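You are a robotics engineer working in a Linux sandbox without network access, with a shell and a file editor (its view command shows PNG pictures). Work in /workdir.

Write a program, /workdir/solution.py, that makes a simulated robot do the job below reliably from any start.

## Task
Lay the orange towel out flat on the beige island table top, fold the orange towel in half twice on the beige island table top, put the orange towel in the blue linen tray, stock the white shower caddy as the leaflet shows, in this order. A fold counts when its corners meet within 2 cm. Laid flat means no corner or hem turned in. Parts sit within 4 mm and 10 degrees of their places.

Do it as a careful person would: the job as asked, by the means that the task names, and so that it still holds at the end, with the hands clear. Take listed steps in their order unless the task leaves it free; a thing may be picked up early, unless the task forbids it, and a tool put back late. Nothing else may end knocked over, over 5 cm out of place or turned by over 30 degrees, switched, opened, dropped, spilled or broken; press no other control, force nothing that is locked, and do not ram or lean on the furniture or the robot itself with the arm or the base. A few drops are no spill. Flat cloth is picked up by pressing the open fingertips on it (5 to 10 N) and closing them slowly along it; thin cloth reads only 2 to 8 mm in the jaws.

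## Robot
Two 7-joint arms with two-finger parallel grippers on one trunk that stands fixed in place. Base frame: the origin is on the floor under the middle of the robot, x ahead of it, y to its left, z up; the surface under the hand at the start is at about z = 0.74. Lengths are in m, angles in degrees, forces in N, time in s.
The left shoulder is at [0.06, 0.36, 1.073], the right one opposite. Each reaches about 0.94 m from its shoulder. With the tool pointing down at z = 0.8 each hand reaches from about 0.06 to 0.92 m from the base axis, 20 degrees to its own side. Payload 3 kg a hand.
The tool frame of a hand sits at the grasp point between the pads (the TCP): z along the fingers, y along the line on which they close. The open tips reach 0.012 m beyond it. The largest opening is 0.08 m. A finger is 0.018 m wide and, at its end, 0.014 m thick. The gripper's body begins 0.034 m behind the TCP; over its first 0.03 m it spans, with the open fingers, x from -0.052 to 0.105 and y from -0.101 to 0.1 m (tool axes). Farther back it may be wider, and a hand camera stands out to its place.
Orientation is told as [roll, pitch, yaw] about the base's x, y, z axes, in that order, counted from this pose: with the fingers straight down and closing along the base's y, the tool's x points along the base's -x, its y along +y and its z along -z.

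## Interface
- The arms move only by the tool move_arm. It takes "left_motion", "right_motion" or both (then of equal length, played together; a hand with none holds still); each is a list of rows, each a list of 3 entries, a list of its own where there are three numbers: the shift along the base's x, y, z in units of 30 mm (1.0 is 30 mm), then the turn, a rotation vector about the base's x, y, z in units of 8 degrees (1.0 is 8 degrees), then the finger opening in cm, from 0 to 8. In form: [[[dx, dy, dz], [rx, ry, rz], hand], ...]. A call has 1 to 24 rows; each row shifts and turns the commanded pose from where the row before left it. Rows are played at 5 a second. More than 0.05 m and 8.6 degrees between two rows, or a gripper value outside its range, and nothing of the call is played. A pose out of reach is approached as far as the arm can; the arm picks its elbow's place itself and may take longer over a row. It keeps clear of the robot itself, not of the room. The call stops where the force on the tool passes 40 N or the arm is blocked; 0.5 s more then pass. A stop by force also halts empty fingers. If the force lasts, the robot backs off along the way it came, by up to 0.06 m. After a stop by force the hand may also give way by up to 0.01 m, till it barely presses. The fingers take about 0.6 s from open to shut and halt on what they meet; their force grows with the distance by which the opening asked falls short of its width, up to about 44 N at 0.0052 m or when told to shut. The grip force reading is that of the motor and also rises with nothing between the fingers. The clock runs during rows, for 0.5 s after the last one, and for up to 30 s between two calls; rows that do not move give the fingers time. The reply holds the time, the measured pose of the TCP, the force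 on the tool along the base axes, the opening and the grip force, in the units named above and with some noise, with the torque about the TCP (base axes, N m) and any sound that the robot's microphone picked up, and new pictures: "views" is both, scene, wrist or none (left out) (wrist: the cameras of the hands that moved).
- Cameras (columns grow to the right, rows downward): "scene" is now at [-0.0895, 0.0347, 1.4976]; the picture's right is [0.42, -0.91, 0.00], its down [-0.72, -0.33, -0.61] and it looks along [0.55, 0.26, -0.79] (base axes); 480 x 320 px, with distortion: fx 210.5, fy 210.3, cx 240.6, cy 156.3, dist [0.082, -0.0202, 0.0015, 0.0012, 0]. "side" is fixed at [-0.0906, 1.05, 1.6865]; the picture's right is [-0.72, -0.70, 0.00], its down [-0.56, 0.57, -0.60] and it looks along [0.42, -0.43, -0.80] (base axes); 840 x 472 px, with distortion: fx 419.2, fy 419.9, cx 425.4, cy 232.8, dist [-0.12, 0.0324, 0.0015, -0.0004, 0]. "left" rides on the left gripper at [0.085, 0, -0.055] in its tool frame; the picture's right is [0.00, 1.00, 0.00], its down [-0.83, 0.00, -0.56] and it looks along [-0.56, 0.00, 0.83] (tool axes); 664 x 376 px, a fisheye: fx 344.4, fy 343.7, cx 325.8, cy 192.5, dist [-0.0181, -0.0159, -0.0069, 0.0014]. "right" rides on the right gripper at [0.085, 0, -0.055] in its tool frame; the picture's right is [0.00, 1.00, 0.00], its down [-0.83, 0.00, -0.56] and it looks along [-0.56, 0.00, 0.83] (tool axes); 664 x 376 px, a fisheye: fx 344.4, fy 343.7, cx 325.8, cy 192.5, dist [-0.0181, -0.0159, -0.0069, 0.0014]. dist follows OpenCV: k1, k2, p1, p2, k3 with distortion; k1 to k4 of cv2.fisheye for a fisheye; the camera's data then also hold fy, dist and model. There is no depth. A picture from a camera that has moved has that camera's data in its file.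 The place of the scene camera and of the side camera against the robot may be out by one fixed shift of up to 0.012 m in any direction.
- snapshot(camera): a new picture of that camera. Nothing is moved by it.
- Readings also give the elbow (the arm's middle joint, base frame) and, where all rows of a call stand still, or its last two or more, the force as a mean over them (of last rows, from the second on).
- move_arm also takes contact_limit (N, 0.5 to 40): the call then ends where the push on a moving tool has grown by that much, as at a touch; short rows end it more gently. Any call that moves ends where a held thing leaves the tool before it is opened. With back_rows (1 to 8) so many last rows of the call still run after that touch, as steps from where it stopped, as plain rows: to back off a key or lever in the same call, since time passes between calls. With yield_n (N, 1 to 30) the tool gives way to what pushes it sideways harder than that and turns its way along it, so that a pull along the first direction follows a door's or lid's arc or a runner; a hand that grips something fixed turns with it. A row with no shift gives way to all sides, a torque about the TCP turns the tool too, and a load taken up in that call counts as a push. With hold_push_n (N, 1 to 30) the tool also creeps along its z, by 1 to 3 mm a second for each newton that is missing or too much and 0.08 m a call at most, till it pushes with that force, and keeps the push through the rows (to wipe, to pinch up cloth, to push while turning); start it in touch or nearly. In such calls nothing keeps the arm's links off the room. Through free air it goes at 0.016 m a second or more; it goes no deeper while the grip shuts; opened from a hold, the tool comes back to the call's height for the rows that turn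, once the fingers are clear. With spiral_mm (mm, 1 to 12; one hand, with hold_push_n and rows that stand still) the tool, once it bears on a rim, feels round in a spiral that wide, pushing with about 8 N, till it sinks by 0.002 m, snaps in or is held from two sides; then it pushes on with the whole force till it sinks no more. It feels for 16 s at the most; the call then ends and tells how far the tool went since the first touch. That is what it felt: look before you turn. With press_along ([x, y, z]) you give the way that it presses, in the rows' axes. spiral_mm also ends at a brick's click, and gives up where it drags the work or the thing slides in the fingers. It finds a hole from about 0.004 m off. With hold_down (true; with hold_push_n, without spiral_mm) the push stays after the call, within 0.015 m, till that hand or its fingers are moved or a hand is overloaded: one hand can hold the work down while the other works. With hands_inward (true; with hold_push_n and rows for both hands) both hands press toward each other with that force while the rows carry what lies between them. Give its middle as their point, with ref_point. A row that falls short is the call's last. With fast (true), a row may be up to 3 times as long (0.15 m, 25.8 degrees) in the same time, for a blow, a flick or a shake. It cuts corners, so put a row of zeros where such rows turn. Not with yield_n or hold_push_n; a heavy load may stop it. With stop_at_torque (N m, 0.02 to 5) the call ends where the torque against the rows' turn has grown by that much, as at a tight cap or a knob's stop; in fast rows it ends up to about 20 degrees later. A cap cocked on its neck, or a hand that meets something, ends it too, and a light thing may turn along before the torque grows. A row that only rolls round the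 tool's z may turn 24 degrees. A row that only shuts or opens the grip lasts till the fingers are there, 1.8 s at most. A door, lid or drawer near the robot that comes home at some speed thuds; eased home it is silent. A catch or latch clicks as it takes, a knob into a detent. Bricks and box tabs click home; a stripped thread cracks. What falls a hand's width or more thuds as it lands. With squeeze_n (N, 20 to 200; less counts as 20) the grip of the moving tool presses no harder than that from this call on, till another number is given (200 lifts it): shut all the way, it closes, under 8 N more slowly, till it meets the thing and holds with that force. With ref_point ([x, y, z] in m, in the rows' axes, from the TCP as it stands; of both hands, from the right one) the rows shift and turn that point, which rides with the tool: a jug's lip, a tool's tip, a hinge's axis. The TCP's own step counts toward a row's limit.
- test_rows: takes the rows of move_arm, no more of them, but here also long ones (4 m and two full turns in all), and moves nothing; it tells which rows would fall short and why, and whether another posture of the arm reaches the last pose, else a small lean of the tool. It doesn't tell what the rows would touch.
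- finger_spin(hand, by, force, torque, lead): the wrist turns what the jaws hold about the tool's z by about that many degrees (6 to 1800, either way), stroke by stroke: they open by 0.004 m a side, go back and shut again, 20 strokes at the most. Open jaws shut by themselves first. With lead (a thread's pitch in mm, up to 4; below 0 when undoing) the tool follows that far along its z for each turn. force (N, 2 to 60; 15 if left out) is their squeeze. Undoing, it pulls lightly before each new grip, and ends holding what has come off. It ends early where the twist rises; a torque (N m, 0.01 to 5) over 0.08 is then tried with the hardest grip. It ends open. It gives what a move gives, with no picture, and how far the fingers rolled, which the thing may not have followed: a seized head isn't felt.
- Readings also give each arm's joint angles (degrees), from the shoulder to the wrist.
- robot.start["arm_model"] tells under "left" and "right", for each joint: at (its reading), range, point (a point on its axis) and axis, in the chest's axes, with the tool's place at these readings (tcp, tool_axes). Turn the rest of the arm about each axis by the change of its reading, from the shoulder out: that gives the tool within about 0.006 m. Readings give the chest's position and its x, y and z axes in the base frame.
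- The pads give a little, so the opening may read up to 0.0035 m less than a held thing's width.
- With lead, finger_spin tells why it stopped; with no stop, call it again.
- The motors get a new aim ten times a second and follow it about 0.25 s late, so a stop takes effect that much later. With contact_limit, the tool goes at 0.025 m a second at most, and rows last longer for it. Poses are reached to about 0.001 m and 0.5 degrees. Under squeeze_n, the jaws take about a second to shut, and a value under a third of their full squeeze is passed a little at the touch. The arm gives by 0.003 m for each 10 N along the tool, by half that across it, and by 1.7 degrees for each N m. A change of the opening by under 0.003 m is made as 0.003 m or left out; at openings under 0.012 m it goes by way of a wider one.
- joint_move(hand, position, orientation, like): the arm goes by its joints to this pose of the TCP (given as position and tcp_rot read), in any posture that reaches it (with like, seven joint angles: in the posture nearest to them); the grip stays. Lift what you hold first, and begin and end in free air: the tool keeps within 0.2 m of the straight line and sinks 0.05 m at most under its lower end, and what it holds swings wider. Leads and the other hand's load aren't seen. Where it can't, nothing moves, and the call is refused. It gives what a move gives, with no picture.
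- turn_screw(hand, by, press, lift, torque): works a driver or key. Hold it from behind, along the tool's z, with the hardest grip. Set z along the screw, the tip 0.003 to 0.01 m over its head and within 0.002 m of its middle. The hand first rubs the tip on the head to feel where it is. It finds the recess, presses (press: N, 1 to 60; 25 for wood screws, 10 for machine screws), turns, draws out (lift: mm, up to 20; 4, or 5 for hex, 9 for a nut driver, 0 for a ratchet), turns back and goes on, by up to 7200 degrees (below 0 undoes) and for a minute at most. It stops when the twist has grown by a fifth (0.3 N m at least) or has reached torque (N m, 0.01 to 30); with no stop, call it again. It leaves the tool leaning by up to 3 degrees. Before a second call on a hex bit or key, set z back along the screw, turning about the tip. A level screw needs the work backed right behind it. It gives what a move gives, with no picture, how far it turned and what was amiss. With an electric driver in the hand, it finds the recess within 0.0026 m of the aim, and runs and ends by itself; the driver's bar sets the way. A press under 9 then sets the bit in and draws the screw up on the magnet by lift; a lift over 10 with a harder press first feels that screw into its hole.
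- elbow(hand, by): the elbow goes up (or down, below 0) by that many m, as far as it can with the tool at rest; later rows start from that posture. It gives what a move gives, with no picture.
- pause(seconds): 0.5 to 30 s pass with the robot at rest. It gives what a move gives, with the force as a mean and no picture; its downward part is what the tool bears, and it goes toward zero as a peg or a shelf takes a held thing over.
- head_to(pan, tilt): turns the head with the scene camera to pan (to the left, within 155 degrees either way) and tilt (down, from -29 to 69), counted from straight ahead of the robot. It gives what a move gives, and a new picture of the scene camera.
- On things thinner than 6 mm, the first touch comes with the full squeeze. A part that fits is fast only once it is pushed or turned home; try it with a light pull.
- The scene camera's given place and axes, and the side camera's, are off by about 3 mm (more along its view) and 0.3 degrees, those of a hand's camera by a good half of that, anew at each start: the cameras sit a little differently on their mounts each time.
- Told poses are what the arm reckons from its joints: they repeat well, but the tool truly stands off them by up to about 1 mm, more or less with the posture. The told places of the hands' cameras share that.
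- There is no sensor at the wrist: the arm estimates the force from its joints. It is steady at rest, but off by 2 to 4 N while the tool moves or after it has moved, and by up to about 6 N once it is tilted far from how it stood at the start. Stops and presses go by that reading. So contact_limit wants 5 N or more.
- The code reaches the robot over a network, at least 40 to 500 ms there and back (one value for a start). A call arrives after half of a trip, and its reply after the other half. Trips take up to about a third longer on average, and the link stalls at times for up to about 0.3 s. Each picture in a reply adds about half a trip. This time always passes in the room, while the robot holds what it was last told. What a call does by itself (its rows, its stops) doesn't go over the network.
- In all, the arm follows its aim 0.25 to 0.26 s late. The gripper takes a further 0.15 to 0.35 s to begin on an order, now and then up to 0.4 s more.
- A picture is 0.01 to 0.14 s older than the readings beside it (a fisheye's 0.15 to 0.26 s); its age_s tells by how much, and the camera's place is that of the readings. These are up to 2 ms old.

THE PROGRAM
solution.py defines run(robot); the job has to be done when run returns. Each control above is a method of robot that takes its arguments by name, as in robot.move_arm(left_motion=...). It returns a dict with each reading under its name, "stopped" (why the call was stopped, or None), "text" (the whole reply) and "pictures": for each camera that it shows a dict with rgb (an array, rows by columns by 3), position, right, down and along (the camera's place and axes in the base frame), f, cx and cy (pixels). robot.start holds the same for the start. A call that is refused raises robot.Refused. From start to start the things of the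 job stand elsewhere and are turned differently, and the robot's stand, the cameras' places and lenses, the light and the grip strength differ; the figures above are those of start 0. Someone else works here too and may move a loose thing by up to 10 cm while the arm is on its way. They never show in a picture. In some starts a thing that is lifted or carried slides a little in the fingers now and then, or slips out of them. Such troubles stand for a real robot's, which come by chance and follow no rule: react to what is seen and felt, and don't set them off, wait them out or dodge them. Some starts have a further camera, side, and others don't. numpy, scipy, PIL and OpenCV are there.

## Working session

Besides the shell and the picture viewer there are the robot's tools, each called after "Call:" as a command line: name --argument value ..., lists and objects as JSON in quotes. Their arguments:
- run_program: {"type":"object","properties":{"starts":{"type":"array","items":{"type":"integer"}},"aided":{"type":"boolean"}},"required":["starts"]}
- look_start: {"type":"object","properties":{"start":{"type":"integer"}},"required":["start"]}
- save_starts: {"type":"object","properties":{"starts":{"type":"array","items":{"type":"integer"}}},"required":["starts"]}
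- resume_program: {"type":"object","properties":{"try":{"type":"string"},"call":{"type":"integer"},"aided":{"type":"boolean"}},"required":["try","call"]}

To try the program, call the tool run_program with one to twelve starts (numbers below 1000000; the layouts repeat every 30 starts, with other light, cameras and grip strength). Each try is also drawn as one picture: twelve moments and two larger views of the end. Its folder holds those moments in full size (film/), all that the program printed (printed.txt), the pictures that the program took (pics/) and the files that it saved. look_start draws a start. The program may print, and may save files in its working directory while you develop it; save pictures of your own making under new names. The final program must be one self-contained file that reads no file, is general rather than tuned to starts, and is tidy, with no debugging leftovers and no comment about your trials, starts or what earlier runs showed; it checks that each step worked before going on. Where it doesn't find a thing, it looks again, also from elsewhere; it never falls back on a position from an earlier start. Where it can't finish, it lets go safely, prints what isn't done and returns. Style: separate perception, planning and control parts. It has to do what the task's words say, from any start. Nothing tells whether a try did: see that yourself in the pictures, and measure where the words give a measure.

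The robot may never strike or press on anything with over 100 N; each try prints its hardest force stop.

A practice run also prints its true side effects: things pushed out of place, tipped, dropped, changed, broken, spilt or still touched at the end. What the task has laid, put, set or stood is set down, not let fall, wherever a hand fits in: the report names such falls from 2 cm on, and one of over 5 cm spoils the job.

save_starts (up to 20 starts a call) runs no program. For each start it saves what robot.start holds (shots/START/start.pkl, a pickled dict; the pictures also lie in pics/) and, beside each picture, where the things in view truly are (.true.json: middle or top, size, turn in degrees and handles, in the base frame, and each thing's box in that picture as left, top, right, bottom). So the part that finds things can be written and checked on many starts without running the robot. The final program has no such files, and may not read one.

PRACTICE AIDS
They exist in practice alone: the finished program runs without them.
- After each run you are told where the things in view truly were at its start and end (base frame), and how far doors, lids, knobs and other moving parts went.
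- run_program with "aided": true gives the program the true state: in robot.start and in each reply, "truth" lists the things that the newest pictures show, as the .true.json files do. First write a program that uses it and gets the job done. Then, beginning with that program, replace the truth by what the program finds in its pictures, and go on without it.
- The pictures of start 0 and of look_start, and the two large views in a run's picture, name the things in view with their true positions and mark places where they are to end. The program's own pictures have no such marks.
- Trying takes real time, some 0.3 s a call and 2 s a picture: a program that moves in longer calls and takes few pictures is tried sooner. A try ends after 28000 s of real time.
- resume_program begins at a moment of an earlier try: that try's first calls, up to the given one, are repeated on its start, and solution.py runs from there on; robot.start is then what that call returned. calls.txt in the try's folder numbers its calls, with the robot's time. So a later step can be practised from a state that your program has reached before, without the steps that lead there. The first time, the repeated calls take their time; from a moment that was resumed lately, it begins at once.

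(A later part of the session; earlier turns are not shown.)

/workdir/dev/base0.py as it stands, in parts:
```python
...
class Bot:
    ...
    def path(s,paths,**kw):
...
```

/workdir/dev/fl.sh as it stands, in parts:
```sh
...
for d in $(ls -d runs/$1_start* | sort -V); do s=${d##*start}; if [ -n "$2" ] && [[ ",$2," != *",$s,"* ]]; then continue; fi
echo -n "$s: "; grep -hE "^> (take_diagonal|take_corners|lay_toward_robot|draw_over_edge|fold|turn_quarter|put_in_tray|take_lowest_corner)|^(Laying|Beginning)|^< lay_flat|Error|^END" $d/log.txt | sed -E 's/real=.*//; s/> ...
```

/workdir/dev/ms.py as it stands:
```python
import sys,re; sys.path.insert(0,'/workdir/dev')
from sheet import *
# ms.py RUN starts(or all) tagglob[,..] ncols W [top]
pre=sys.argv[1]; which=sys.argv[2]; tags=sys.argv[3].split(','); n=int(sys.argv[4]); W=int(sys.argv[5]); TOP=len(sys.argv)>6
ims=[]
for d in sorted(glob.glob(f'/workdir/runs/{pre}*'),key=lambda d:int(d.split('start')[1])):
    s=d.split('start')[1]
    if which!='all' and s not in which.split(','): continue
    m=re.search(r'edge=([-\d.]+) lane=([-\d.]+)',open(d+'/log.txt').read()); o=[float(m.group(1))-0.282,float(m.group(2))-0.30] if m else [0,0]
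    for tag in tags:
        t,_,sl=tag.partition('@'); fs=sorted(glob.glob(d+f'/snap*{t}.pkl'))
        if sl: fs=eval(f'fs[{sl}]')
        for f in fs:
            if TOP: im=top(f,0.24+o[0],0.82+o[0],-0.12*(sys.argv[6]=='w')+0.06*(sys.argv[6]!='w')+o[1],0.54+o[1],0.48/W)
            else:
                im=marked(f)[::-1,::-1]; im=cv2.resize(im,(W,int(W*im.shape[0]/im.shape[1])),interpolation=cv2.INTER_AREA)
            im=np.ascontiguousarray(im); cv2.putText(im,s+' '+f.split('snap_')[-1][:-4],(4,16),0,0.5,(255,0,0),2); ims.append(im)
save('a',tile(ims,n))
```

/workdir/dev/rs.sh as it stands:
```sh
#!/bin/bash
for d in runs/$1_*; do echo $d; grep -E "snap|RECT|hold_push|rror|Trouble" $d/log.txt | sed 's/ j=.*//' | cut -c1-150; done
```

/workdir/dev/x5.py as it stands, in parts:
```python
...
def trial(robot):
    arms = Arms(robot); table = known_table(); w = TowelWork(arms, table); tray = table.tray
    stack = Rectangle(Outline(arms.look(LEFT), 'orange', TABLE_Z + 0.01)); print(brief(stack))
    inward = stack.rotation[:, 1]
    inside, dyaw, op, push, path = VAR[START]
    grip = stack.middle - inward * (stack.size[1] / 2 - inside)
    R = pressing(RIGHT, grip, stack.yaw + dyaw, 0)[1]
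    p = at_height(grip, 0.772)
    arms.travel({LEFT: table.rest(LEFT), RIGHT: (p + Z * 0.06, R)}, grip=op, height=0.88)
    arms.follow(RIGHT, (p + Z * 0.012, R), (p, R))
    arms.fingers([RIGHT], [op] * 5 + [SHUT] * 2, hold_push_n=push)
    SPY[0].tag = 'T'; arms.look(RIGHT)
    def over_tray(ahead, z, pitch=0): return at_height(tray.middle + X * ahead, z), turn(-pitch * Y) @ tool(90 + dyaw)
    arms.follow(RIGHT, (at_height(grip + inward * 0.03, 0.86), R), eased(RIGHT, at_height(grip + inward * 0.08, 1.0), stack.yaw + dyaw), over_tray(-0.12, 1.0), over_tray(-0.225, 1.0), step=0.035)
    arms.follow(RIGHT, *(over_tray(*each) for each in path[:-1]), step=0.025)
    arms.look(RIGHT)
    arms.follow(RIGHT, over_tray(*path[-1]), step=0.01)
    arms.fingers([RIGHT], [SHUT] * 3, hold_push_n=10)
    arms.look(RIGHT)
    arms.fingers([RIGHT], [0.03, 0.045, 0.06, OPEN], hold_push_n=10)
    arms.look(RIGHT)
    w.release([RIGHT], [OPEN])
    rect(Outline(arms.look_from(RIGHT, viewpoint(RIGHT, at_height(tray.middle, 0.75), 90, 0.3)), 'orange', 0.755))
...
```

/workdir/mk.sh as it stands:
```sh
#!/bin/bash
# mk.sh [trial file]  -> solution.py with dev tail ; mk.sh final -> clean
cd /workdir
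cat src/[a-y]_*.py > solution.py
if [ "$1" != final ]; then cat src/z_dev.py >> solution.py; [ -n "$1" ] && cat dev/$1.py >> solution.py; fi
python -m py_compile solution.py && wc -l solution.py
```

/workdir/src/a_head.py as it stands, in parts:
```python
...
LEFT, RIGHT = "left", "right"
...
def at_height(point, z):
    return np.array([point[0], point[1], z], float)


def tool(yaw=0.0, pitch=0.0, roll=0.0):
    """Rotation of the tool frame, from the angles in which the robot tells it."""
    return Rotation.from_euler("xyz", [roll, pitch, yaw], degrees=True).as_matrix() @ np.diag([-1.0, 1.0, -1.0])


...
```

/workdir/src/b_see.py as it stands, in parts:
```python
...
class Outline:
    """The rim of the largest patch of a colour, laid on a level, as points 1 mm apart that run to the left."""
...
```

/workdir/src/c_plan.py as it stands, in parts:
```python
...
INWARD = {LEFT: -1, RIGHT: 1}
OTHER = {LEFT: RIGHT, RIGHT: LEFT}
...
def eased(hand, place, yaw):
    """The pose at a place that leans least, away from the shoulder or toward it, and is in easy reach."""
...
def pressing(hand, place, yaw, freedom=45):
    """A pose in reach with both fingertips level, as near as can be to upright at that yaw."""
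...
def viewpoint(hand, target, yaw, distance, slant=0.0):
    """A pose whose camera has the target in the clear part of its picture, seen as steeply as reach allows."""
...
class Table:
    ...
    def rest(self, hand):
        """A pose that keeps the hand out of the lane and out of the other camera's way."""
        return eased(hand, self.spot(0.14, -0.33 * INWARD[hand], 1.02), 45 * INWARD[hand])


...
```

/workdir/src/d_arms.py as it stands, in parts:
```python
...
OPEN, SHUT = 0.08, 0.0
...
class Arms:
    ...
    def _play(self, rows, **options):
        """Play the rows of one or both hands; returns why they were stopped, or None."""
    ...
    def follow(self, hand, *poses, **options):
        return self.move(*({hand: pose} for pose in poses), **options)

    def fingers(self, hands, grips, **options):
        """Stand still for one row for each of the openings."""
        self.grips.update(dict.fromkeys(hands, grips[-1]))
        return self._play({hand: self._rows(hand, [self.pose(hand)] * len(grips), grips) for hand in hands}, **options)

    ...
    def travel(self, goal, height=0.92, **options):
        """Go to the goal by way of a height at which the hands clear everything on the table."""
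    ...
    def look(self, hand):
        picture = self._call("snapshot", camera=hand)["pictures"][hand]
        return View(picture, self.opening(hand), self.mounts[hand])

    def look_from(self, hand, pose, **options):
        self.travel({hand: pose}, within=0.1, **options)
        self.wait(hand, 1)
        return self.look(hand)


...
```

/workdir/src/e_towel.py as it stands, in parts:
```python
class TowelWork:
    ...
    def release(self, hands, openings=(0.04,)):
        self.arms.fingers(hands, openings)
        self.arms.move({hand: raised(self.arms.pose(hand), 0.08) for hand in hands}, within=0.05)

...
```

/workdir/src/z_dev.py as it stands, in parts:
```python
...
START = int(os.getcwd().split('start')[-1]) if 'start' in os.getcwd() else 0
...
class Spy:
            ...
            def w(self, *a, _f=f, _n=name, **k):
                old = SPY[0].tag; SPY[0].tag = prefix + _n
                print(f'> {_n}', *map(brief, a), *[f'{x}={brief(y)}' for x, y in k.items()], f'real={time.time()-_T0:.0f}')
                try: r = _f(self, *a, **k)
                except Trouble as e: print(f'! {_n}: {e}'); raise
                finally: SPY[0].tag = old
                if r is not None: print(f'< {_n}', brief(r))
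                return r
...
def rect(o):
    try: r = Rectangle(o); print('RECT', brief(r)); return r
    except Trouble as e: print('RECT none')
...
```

```bash
cd /workdir; dev/rs.sh '03[78]'; python dev/ms.py 03[78] all 'T' 5 370
```

```text
runs/037_start72
  1 snap left  [[0.393, 0.174, 0.743], [0.393, 0.166, 0.759], [0.381, 0.172, 0.754], [0.38, 0.178, 0.749]] 0.28 0.77
  4 t=187 m {'hold_push_n': 22} r: [0.4624, 0.2207, 0.7629] [1.0, -0.4, -0.5] F[-1.8, -1.3, 22.4] o=0.0189
  5 snap right T [[0.401, 0.19, 0.744], [0.405, 0.18, 0.76], [0.39, 0.185, 0.761], [0.39, 0.19, 0.757]] 0.22 0.789
  8 snap right T [[0.563, -0.044, 0.755], [0.576, -0.042, 0.778], [0.572, -0.055, 0.777], [0.569, -0.053, 0.771]] 0.21 0.813
  10 t=200 m {'hold_push_n': 10} r: [0.5398, 0.0169, 0.7779] [-0.5, -0.2, 90.0] F[0.8, 3.1, 9.9] o=0.0154
  11 snap right T [[0.564, -0.044, 0.747], [0.577, -0.041, 0.767], [0.574, -0.054, 0.767], [0.571, -0.052, 0.761]] 0.21 0.8
  12 t=212 m {'hold_push_n': 10} r: [0.538, 0.0159, 0.7698] [0.0, -0.1, 89.8] F[0.0, 2.5, 5.0] o=0.0799
  13 snap right T [[0.566, -0.051, 0.747], [0.586, -0.05, 0.759], [0.574, -0.064, 0.757], [0.571, -0.064, 0.752]] 0.26 0.775
  18 snap right T [[0.566, -0.052, 0.747], [0.587, -0.05, 0.758], [0.574, -0.065, 0.757], [0.571, -0.064, 0.752]] 0.27 0.774
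RECT Rect(mid=[0.467 0.015] yaw=-0.8 size=[238.329 156.347] ext=[245.651 159.354] gaps=[ 0.459 11.804  8.547  3.723] bulge=10.1 whole=True)
runs/038_start76
  1 snap left  [[0.389, 0.182, 0.743], [0.384, 0.178, 0.758], [0.374, 0.183, 0.753], [0.378, 0.179, 0.749]] 0.27 0.767
  5 t=216 m {'hold_push_n': 22} r: [0.4553, 0.1971, 0.7646] [0.6, 0.9, -92.2] F[1.0, 0.2, 21.3] o=0.0166
  6 snap right T [[0.413, 0.184, 0.742], [0.411, 0.18, 0.756], [0.401, 0.184, 0.755], [0.403, 0.181, 0.75]] 0.23 0.777
  10 snap right T [[0.486, -0.064, 0.75], [0.593, -0.019, 0.764], [0.597, -0.032, 0.748], [0.574, 0.017, 0.746]] 0.22 0.81
  12 t=237 m {'hold_push_n': 10} r: [0.5794, 0.0174, 0.7776] [0.1, 0.3, -0.2] F[-1.5, 0.5, 10.1] o=0.0106
  13 snap right T [[0.488, -0.064, 0.75], [0.598, -0.02, 0.76], [0.599, -0.037, 0.747], [0.574, 0.017, 0.745]] 0.22 0.792
  14 t=245 m {'hold_push_n': 10} r: [0.5786, 0.0165, 0.7669] [-0.3, 0.1, -0.2] F[-0.4, 0.7, 4.6] o=0.0799
  15 snap right T [[0.486, -0.066, 0.75], [0.592, -0.056, 0.753], [0.59, -0.065, 0.747], [0.578, 0.012, 0.746]] 0.24 0.784
  20 snap right T [[0.486, -0.066, 0.75], [0.6, -0.051, 0.753], [0.593, -0.066, 0.747], [0.578, 0.011, 0.747]] 0.25 0.784
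RECT Rect(mid=[0.488 0.02 ] yaw=-21.0 size=[244.876 144.118] ext=[262.792 157.423] gaps=[16.633 30.482 14.935 13.276] bulge=25.3 whole=True)
```

View /workdir/tmp/a.png

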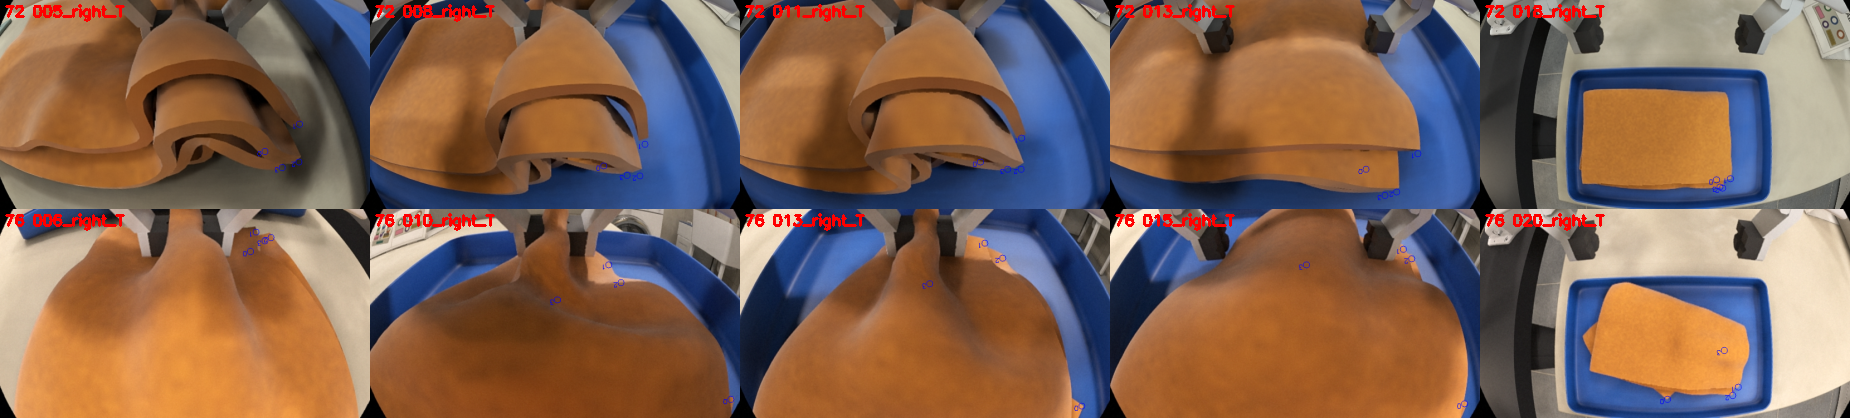

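```bash
cd /workdir && tail -qn1 runs/03[78]*/log.txt; python - <<'E'
s=open('/workdir/dev/x5.py').read()
a=s.index("    inward = stack")
s=s[:a]+'''    H, inside, op, push, path, opush, shift = VAR[START]
    inward = stack.rotation[:, 1] * INWARD[H]
    grip = stack.middle - inward * (stack.size[1] / 2 - inside)
    R = pressing(H, grip, stack.yaw, 0)[1]
    p = at_height(grip, 0.772)
    arms.travel({OTHER[H]: table.rest(OTHER[H]) if H == RIGHT else (np.array([0.4, -0.3, 1.05]), tool(30)), H: (p + Z * 0.06, R)}, grip=op, height=0.88)
    arms.follow(H, (p + Z * 0.012, R), (p, R))
    arms.fingers([H], [op] * 5 + [SHUT] * 2, hold_push_n=push)
    SPY[0].tag = 'T'; arms.look(H)
    def over_tray(ahead, z): return eased(H, at_height(tray.middle + X * ahead, z), 90 * INWARD[H])
    arms.follow(H, (at_height(grip + inward * 0.03, 0.86), R), eased(H, at_height(grip + inward * 0.08, 1.0), stack.yaw), over_tray(-0.12, 1.0), over_tray(-0.225, 1.0), step=0.035)
    arms.follow(H, *(over_tray(*each) for each in path[:-1]), step=0.025)
    arms.look(H)
    arms.follow(H, over_tray(*path[-1]), step=0.01)
    arms.fingers([H], [SHUT] * 3, hold_push_n=opush)
    arms.look(H)
    if shift:
        arms.grips[H] = OPEN
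        arms._play({H: [[[shift / 12 / 0.03, 0, 0], [0, 0, 0], g] for g in np.linspace(2.0, op * 100, 12).tolist()]}, hold_push_n=opush)
    else: arms.fingers([H], [op] * 2, hold_push_n=opush)
    arms.look(H)
    w.release([H], [OPEN])
    rect(Outline(arms.look_from(H, viewpoint(H, at_height(tray.middle, 0.75), 90 * INWARD[H], 0.3)), 'orange', 0.755))
P = lambda e: ((-0.225, 0.86), (-0.19, 0.83), (-0.13, 0.82), (-0.06, 0.80), (e, 0.794), (e - 0.002, 0.775))
VAR = {72: (RIGHT, 0.060, 0.08, 22, P(0.085), 15, -0.025), 76: (LEFT, 0.060, 0.08, 22, P(0.06), 15, 0)}
'''
open('/workdir/dev/x5.py','w').write(s)
E
./mk.sh x5
```

```text
END 215.8 real=150
END 253.2 real=238
1428 solution.py
```

Call:
resume_program --try "034_start76" --call 89 --aided true

```text
start 76: the program ran to its end; ended at 236 s after 18 calls; force stops 0; side effects: none; picture: runs/039_start76/film.png
truly, at the start (base frame, m): orange towel middle [0.525, 0.355, 0.763], its own corners [[0.516, 0.32, 0.742], [0.643, 0.256, 0.752], [0.635, 0.3, 0.773], [0.398, 0.368, 0.743]], 24% lying open; beige island table top top [0.674, 0.485, 0.74], turned -90.0 degrees; blue linen tray top [0.49, 0.015, 0.744], turned -90.0 degrees; green shampoo bottle middle [0.432, 0.558, 0.797], turned 152.0 degrees; blue shower gel bottle middle [0.465, 0.805, 0.797], turned -69.0 degrees; orange lotion bottle middle [0.46, 0.71, 0.797], turned -121.0 degrees; purple deodorant bottle middle [0.507, 0.565, 0.787], turned -83.0 degrees; pink soap bar middle [0.346, 0.766, 0.773], turned 95.0 degrees; yellow nail brush middle [0.381, 0.655, 0.773], turned 15.0 degrees; blue linen tray middle [0.49, 0.015, 0.757], turned -90.0 degrees; shower stock board middle [0.475, 0.685, 0.745], turned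 -90.0 degrees; white shower caddy middle [0.561, 0.7, 0.767], turned -90.0 degrees
truly, at the end (base frame, m): orange towel middle [0.489, 0.019, 0.757], its own corners [[0.378, 0.07, 0.747], [0.372, 0.083, 0.76], [0.381, 0.099, 0.75], [0.376, 0.087, 0.75]], 26% lying open; beige island table top top [0.674, 0.485, 0.74], turned -90.0 degrees; blue linen tray top [0.49, 0.015, 0.744], turned -90.0 degrees; green shampoo bottle middle [0.432, 0.558, 0.797], turned 152.0 degrees; blue shower gel bottle middle [0.465, 0.805, 0.797], turned -69.0 degrees; orange lotion bottle middle [0.46, 0.71, 0.797], turned -121.0 degrees; purple deodorant bottle middle [0.507, 0.565, 0.787], turned -83.0 degrees; pink soap bar middle [0.346, 0.766, 0.773], turned 95.0 degrees; yellow nail brush middle [0.381, 0.655, 0.773], turned 15.0 degrees; blue linen tray middle [0.49, 0.015, 0.757], turned -90.0 degrees
```

Call:
resume_program --try "034_start72" --call 89 --aided true

```text
start 72: the program ran to its end; ended at 207 s after 18 calls; force stops 0; side effects: none; picture: runs/040_start72/film.png
truly, at the start (base frame, m): orange towel middle [0.525, 0.355, 0.763], its own corners [[0.516, 0.32, 0.742], [0.643, 0.256, 0.752], [0.635, 0.3, 0.773], [0.398, 0.368, 0.743]], 24% lying open; beige island table top top [0.674, 0.485, 0.74], turned -90.0 degrees; blue linen tray top [0.49, 0.015, 0.744], turned -90.0 degrees; green shampoo bottle middle [0.463, 0.575, 0.797], turned 26.0 degrees; blue shower gel bottle middle [0.407, 0.805, 0.797], turned 135.0 degrees; orange lotion bottle middle [0.409, 0.719, 0.797], turned 89.0 degrees; purple deodorant bottle middle [0.47, 0.665, 0.787], turned -29.0 degrees; pink soap bar middle [0.288, 0.803, 0.751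], turned 86.0 degrees; yellow nail brush middle [0.352, 0.594, 0.773], turned -143.0 degrees; shower stock board middle [0.475, 0.685, 0.745], turned -90.0 degrees; blue linen tray middle [0.49, 0.015, 0.757], turned -90.0 degrees; white shower caddy middle [0.561, 0.7, 0.767], turned -90.0 degrees
truly, at the end (base frame, m): orange towel middle [0.505, 0.009, 0.756], its own corners [[0.613, -0.048, 0.747], [0.623, -0.047, 0.764], [0.618, -0.063, 0.757], [0.621, -0.059, 0.753]], 26% lying open; beige island table top top [0.674, 0.485, 0.74], turned -90.0 degrees; blue linen tray top [0.49, 0.015, 0.744], turned -90.0 degrees; green shampoo bottle middle [0.463, 0.575, 0.797], turned 26.0 degrees; blue shower gel bottle middle [0.407, 0.805, 0.797], turned 135.0 degrees; orange lotion bottle middle [0.409, 0.719, 0.797], turned 89.0 degrees; purple deodorant bottle middle [0.47, 0.665, 0.787], turned -29.0 degrees; pink soap bar middle [0.288, 0.803, 0.751], turned 86.0 degrees; yellow nail brush middle [0.352, 0.594, 0.773], turned -143.0 degrees; blue linen tray middle [0.49, 0.015, 0.757], turned -90.0 degrees; shower stock board middle [0.475, 0.685, 0.745], turned -90.0 degrees; white shower caddy middle [0.561, 0.7, 0.767], turned -90.0 degrees
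```

```bash
cd /workdir; dev/rs.sh 039; dev/rs.sh 040; tail -qn1 runs/039*/log.txt runs/040*/log.txt; python dev/ms.py 0[34][90] 72,76 '_T' 5 370
```

```text
runs/039_start76
  1 snap left  [[0.389, 0.182, 0.743], [0.384, 0.178, 0.758], [0.374, 0.183, 0.753], [0.378, 0.179, 0.749]] 0.27 0.767
  4 t=212 m {'hold_push_n': 22} l: [0.462, 0.3519, 0.7641] [-0.2, -0.6, -2.5] F[1.3, -3.2, 22.6] o=0.0218
  5 snap left T [[0.396, 0.206, 0.743], [0.391, 0.202, 0.758], [0.382, 0.206, 0.753], [0.385, 0.203, 0.749]] 0.21 0.79
  8 snap left T [[0.408, 0.067, 0.747], [0.401, 0.081, 0.76], [0.411, 0.096, 0.75], [0.406, 0.084, 0.75]] 0.2 0.818
  10 t=226 m {'hold_push_n': 15} l: [0.5477, 0.0138, 0.7758] [0.3, -0.5, -90.8] F[1.1, -0.7, 10.2] o=0.0181
  11 snap left T [[0.407, 0.067, 0.747], [0.401, 0.081, 0.76], [0.41, 0.097, 0.75], [0.405, 0.085, 0.75]] 0.2 0.8
  12 t=229 m {'hold_push_n': 15} l: [0.5472, 0.0153, 0.7686] [-0.3, -0.2, -90.2] F[-0.3, 0.9, 6.8] o=0.0796
  13 snap left T [[0.378, 0.07, 0.747], [0.372, 0.083, 0.76], [0.382, 0.099, 0.75], [0.376, 0.087, 0.75]] 0.25 0.784
  18 snap left T [[0.378, 0.07, 0.747], [0.372, 0.083, 0.76], [0.381, 0.099, 0.75], [0.376, 0.087, 0.75]] 0.26 0.781
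RECT Rect(mid=[0.486 0.018] yaw=0.8 size=[228.657 158.104] ext=[237.301 164.707] gaps=[ 4.348  6.495  8.093 11.214] bulge=8.6 whole=True)
runs/040_start72
  1 snap left  [[0.393, 0.174, 0.743], [0.393, 0.166, 0.759], [0.381, 0.172, 0.754], [0.38, 0.178, 0.749]] 0.28 0.77
  4 t=187 m {'hold_push_n': 22} r: [0.4626, 0.2278, 0.7646] [1.1, -0.6, -0.7] F[0.0, 3.4, 21.0] o=0.0208
  5 snap right T [[0.401, 0.198, 0.743], [0.406, 0.186, 0.756], [0.39, 0.186, 0.753], [0.39, 0.191, 0.749]] 0.21 0.792
  8 snap right T [[0.595, -0.042, 0.749], [0.613, -0.043, 0.779], [0.614, -0.056, 0.774], [0.612, -0.052, 0.766]] 0.19 0.82
  10 t=199 m {'hold_push_n': 15} r: [0.5743, 0.0181, 0.7748] [-0.4, -0.2, 90.6] F[-0.6, 3.6, 12.4] o=0.0184
  11 snap right T [[0.606, -0.038, 0.747], [0.616, -0.039, 0.762], [0.617, -0.052, 0.757], [0.617, -0.048, 0.751]] 0.19 0.801
  12 t=203 m {'hold_push_n': 15} r: [0.5522, 0.0172, 0.7684] [0.0, -0.6, 90.5] F[3.4, 2.3, 13.4] o=0.0799
  13 snap right T [[0.609, -0.042, 0.747], [0.619, -0.041, 0.763], [0.615, -0.058, 0.757], [0.618, -0.053, 0.753]] 0.25 0.773
  18 snap right T [[0.613, -0.048, 0.747], [0.623, -0.047, 0.764], [0.618, -0.063, 0.757], [0.621, -0.059, 0.753]] 0.26 0.773
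RECT Rect(mid=[0.503 0.011] yaw=1.9 size=[234.098 155.434] ext=[243.473 160.518] gaps=[3.569 5.883 1.872 4.986] bulge=6.1 whole=True)
END 235.6 real=176
END 207.2 real=155
```

View /workdir/tmp/a.png

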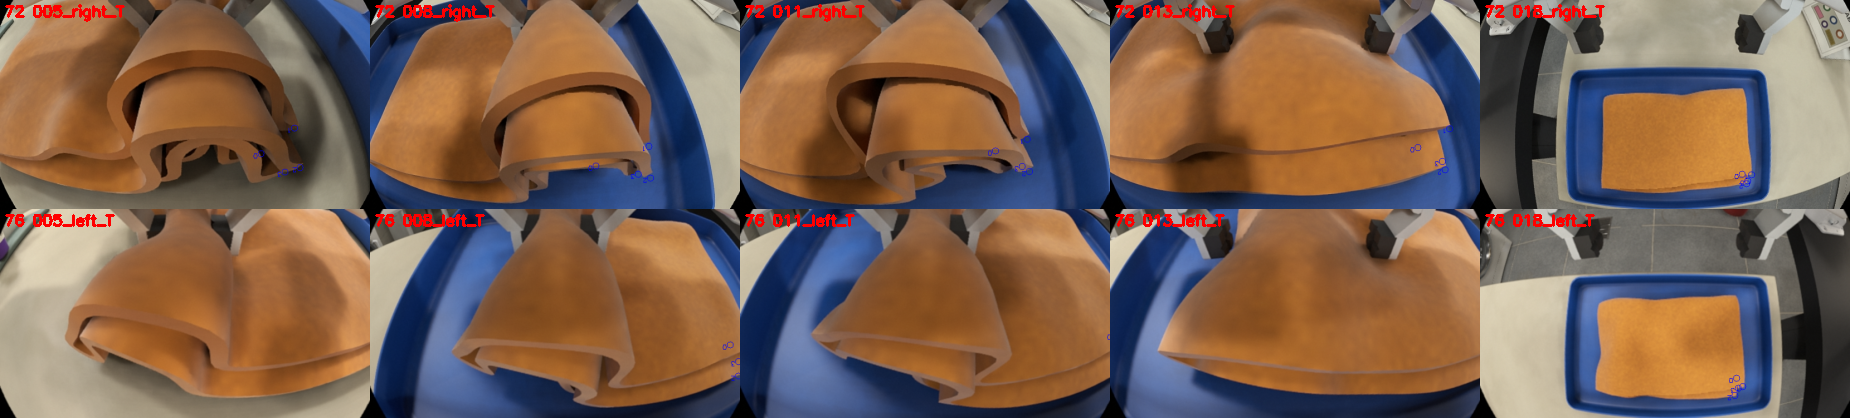

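```bash
cd /workdir && for s in 82 78 72; do echo == $s; awk '/^> fold.*layers=2/{f=1} f{print} /^> measure/{if(f)exit}' runs/034_start$s/log.txt | sed -E 's/ j=\[[^]]*\]//g; s/ F\[[^]]*\]//g; s/real=.*//' | grep -E " m |pinch" | cut -c1-215; done; for s in 34 57 66 70 75 76; do awk '/^> fold.*layers=2/{f=1} f{print} /^> measure/{if(f)exit}' runs/034_start$s/log.txt | grep -oE "o=0.0[01][0-9]*" | tr '\n' ' '; echo; done
```

```text
== 82
> pinch {left: P([0.6343, 0.0645, 0.76] z=[-0.01, -0.05, -1.0] x=84.5), right: P([0.6167, -0.1167, 0.76] z=[0.01, 0.05, -1.0] x=-95.5)} 2 0.0600 
  202 t=396 m  l: [0.6342, 0.0642, 0.8217] [0.1, -3.3, -95.6] o=0.0601 r: [0.6167, -0.1164, 0.822] [-0.3, -3.1, 84.5] o=0.0595 
  203 t=398 m  l: [0.6342, 0.0645, 0.7634] [0.1, -2.8, -95.6] o=0.0601 r: [0.6168, -0.1171, 0.7637] [0.1, -3.0, 84.5] o=0.0595 
  204 t=402 m {'hold_push_n': 10} l: [0.6354, 0.0634, 0.7584] [0.3, -3.1, -95.6] o=0.007 r: [0.6176, -0.1158, 0.7592] [-0.3, -3.0, 84.5] o=0.0091 
  205 t=405 m  l: [0.3998, 0.0289, 0.9202] [-50.1, -1.7, -88.0] o=0.0049 r: [0.4, -0.1547, 0.9216] [50.2, -2.1, 87.9] o=0.0081 
  206 t=407 m  l: [0.4014, 0.0271, 0.8379] [-50.4, -1.9, -87.6] o=0.0048 r: [0.402, -0.1545, 0.8374] [50.1, -1.6, 87.5] o=0.0081 
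  207 t=410 m  l: [0.5982, 0.0285, 0.8278] [-50.5, -5.9, -83.1] o=0.0049 r: [0.5977, -0.1542, 0.8282] [50.1, -2.1, 87.6] o=0.0081 
  208 t=412 m  l: [0.6631, 0.0278, 0.776] [-10.0, -3.1, -89.3] o=0.0043 r: [0.6626, -0.1536, 0.7768] [10.4, -2.8, 89.5] o=0.0075 
  209 t=414 m  l: [0.6632, 0.0278, 0.7751] [-10.0, -3.1, -89.3] o=0.0303 r: [0.6626, -0.1537, 0.7763] [10.0, -2.9, 89.5] o=0.0296 
  210 t=415 m  l: [0.6633, 0.0274, 0.856] [-10.0, -3.1, -89.3] o=0.0303 r: [0.6628, -0.1538, 0.8558] [9.9, -2.9, 89.5] o=0.0296 
== 78
> pinch {left: P([0.5375, 0.3623, 0.76] z=[-0.0, -0.05, -1.0] x=85.5), right: P([0.5233, 0.1835, 0.76] z=[0.0, 0.05, -1.0] x=-94.5)} 2 0.0600 
  110 t=247 m  l: [0.5367, 0.3631, 0.8223] [-0.1, -3.0, -94.2] o=0.0596 r: [0.5233, 0.1843, 0.8226] [0.1, -2.8, 85.1] o=0.0596 
  111 t=249 m  l: [0.5378, 0.3623, 0.7627] [-0.1, -2.9, -94.2] o=0.0596 r: [0.5239, 0.1831, 0.7626] [0.0, -2.8, 85.5] o=0.0596 
  112 t=253 m {'hold_push_n': 10} l: [0.5391, 0.3614, 0.7588] [0.4, -2.9, -94.2] o=0.0084 r: [0.5254, 0.1851, 0.7589] [-0.4, -3.4, 85.6] o=0.008 
  113 t=257 m  l: [0.3036, 0.3234, 0.9213] [-49.9, -2.1, -87.6] o=0.0078 r: [0.3028, 0.144, 0.9194] [50.0, -1.8, 88.1] o=0.0076 
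  114 t=259 m  l: [0.3043, 0.3242, 0.8375] [-50.2, -2.1, -88.0] o=0.0078 r: [0.3048, 0.1446, 0.8386] [50.0, -1.7, 87.8] o=0.0076 
  115 t=262 m  l: [0.5012, 0.324, 0.8279] [-50.3, -1.7, -87.6] o=0.0078 r: [0.5007, 0.1447, 0.828] [50.3, -5.8, 83.1] o=0.0076 
  116 t=265 m  l: [0.5655, 0.3237, 0.7779] [-10.7, -2.9, -89.7] o=0.0074 r: [0.5656, 0.1457, 0.777] [10.9, -3.3, 89.5] o=0.0072 
  117 t=270 m  l: [0.5658, 0.3251, 0.7764] [-10.1, -3.2, -89.7] o=0.0304 r: [0.5661, 0.1445, 0.7757] [10.3, -3.0, 89.5] o=0.0304 
  118 t=272 m  l: [0.5657, 0.3253, 0.8566] [-10.0, -3.2, -89.7] o=0.0304 r: [0.566, 0.1444, 0.8555] [10.4, -3.1, 89.4] o=0.0304 
== 72
> pinch {left: P([0.4868, 0.4143, 0.76] z=[-0.0, -0.05, -1.0] x=85.4), right: P([0.4724, 0.2336, 0.76] z=[0.0, 0.05, -1.0] x=-94.6)} 2 0.0600 
  79 t=158 m  l: [0.4858, 0.4144, 0.8229] [0.2, -3.0, -94.6] o=0.0597 r: [0.4719, 0.2338, 0.8239] [0.5, -2.8, 85.4] o=0.0597 
  80 t=160 m  l: [0.4873, 0.4145, 0.7625] [-0.1, -3.0, -94.7] o=0.0597 r: [0.4731, 0.2329, 0.7621] [0.0, -3.1, 85.4] o=0.0597 
  81 t=164 m {'hold_push_n': 10} l: [0.4878, 0.4135, 0.7586] [0.0, -3.1, -94.6] o=0.0089 r: [0.4739, 0.2349, 0.7597] [-0.3, -3.1, 85.6] o=0.0092 
  82 t=168 m  l: [0.2511, 0.3785, 0.9231] [-49.8, -1.8, -87.7] o=0.0081 r: [0.2508, 0.1962, 0.9218] [50.0, -1.9, 87.6] o=0.0081 
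  83 t=169 m  l: [0.2522, 0.3784, 0.8376] [-50.4, -1.8, -87.7] o=0.0081 r: [0.2521, 0.1963, 0.8376] [50.2, -1.7, 87.5] o=0.0081 
  84 t=172 m  l: [0.4487, 0.3778, 0.828] [-50.1, -2.2, -87.7] o=0.0081 r: [0.4482, 0.1972, 0.8286] [50.5, -6.0, 83.0] o=0.0081 
  85 t=174 m  l: [0.5138, 0.378, 0.7776] [-10.3, -2.8, -89.5] o=0.0078 r: [0.5136, 0.1965, 0.7769] [10.5, -2.9, 89.4] o=0.0076 
  86 t=175 m  l: [0.5134, 0.3786, 0.7762] [-9.9, -2.6, -89.5] o=0.03 r: [0.5133, 0.1971, 0.7759] [9.8, -2.7, 89.5] o=0.0294 
  87 t=176 m  l: [0.5138, 0.3783, 0.8563] [-10.0, -2.8, -89.6] o=0.03 r: [0.5135, 0.1965, 0.8553] [9.8, -2.7, 89.5] o=0.0294 
o=0.0133 o=0.0119 o=0.009 o=0.0086 o=0.009 o=0.0086 o=0.009 o=0.0086 o=0.0083 o=0.0083 
o=0.0107 o=0.013 o=0.0086 o=0.0091 o=0.0086 o=0.0091 o=0.0086 o=0.0091 o=0.0079 o=0.0086 
o=0.009 o=0.0101 o=0.0074 o=0.0086 o=0.0074 o=0.0086 o=0.0074 o=0.0086 o=0.0066 o=0.0082 
o=0.0093 o=0.0096 o=0.0081 o=0.0084 o=0.0081 o=0.0084 o=0.0081 o=0.0084 o=0.0075 o=0.0078 
o=0.0127 o=0.0097 o=0.0078 o=0.0084 o=0.0078 o=0.0084 o=0.0078 o=0.0084 o=0.0076 o=0.0078 
o=0.0106 o=0.0101 o=0.008 o=0.0082 o=0.008 o=0.0082 o=0.008 o=0.0082 o=0.0074 o=0.0078 
```

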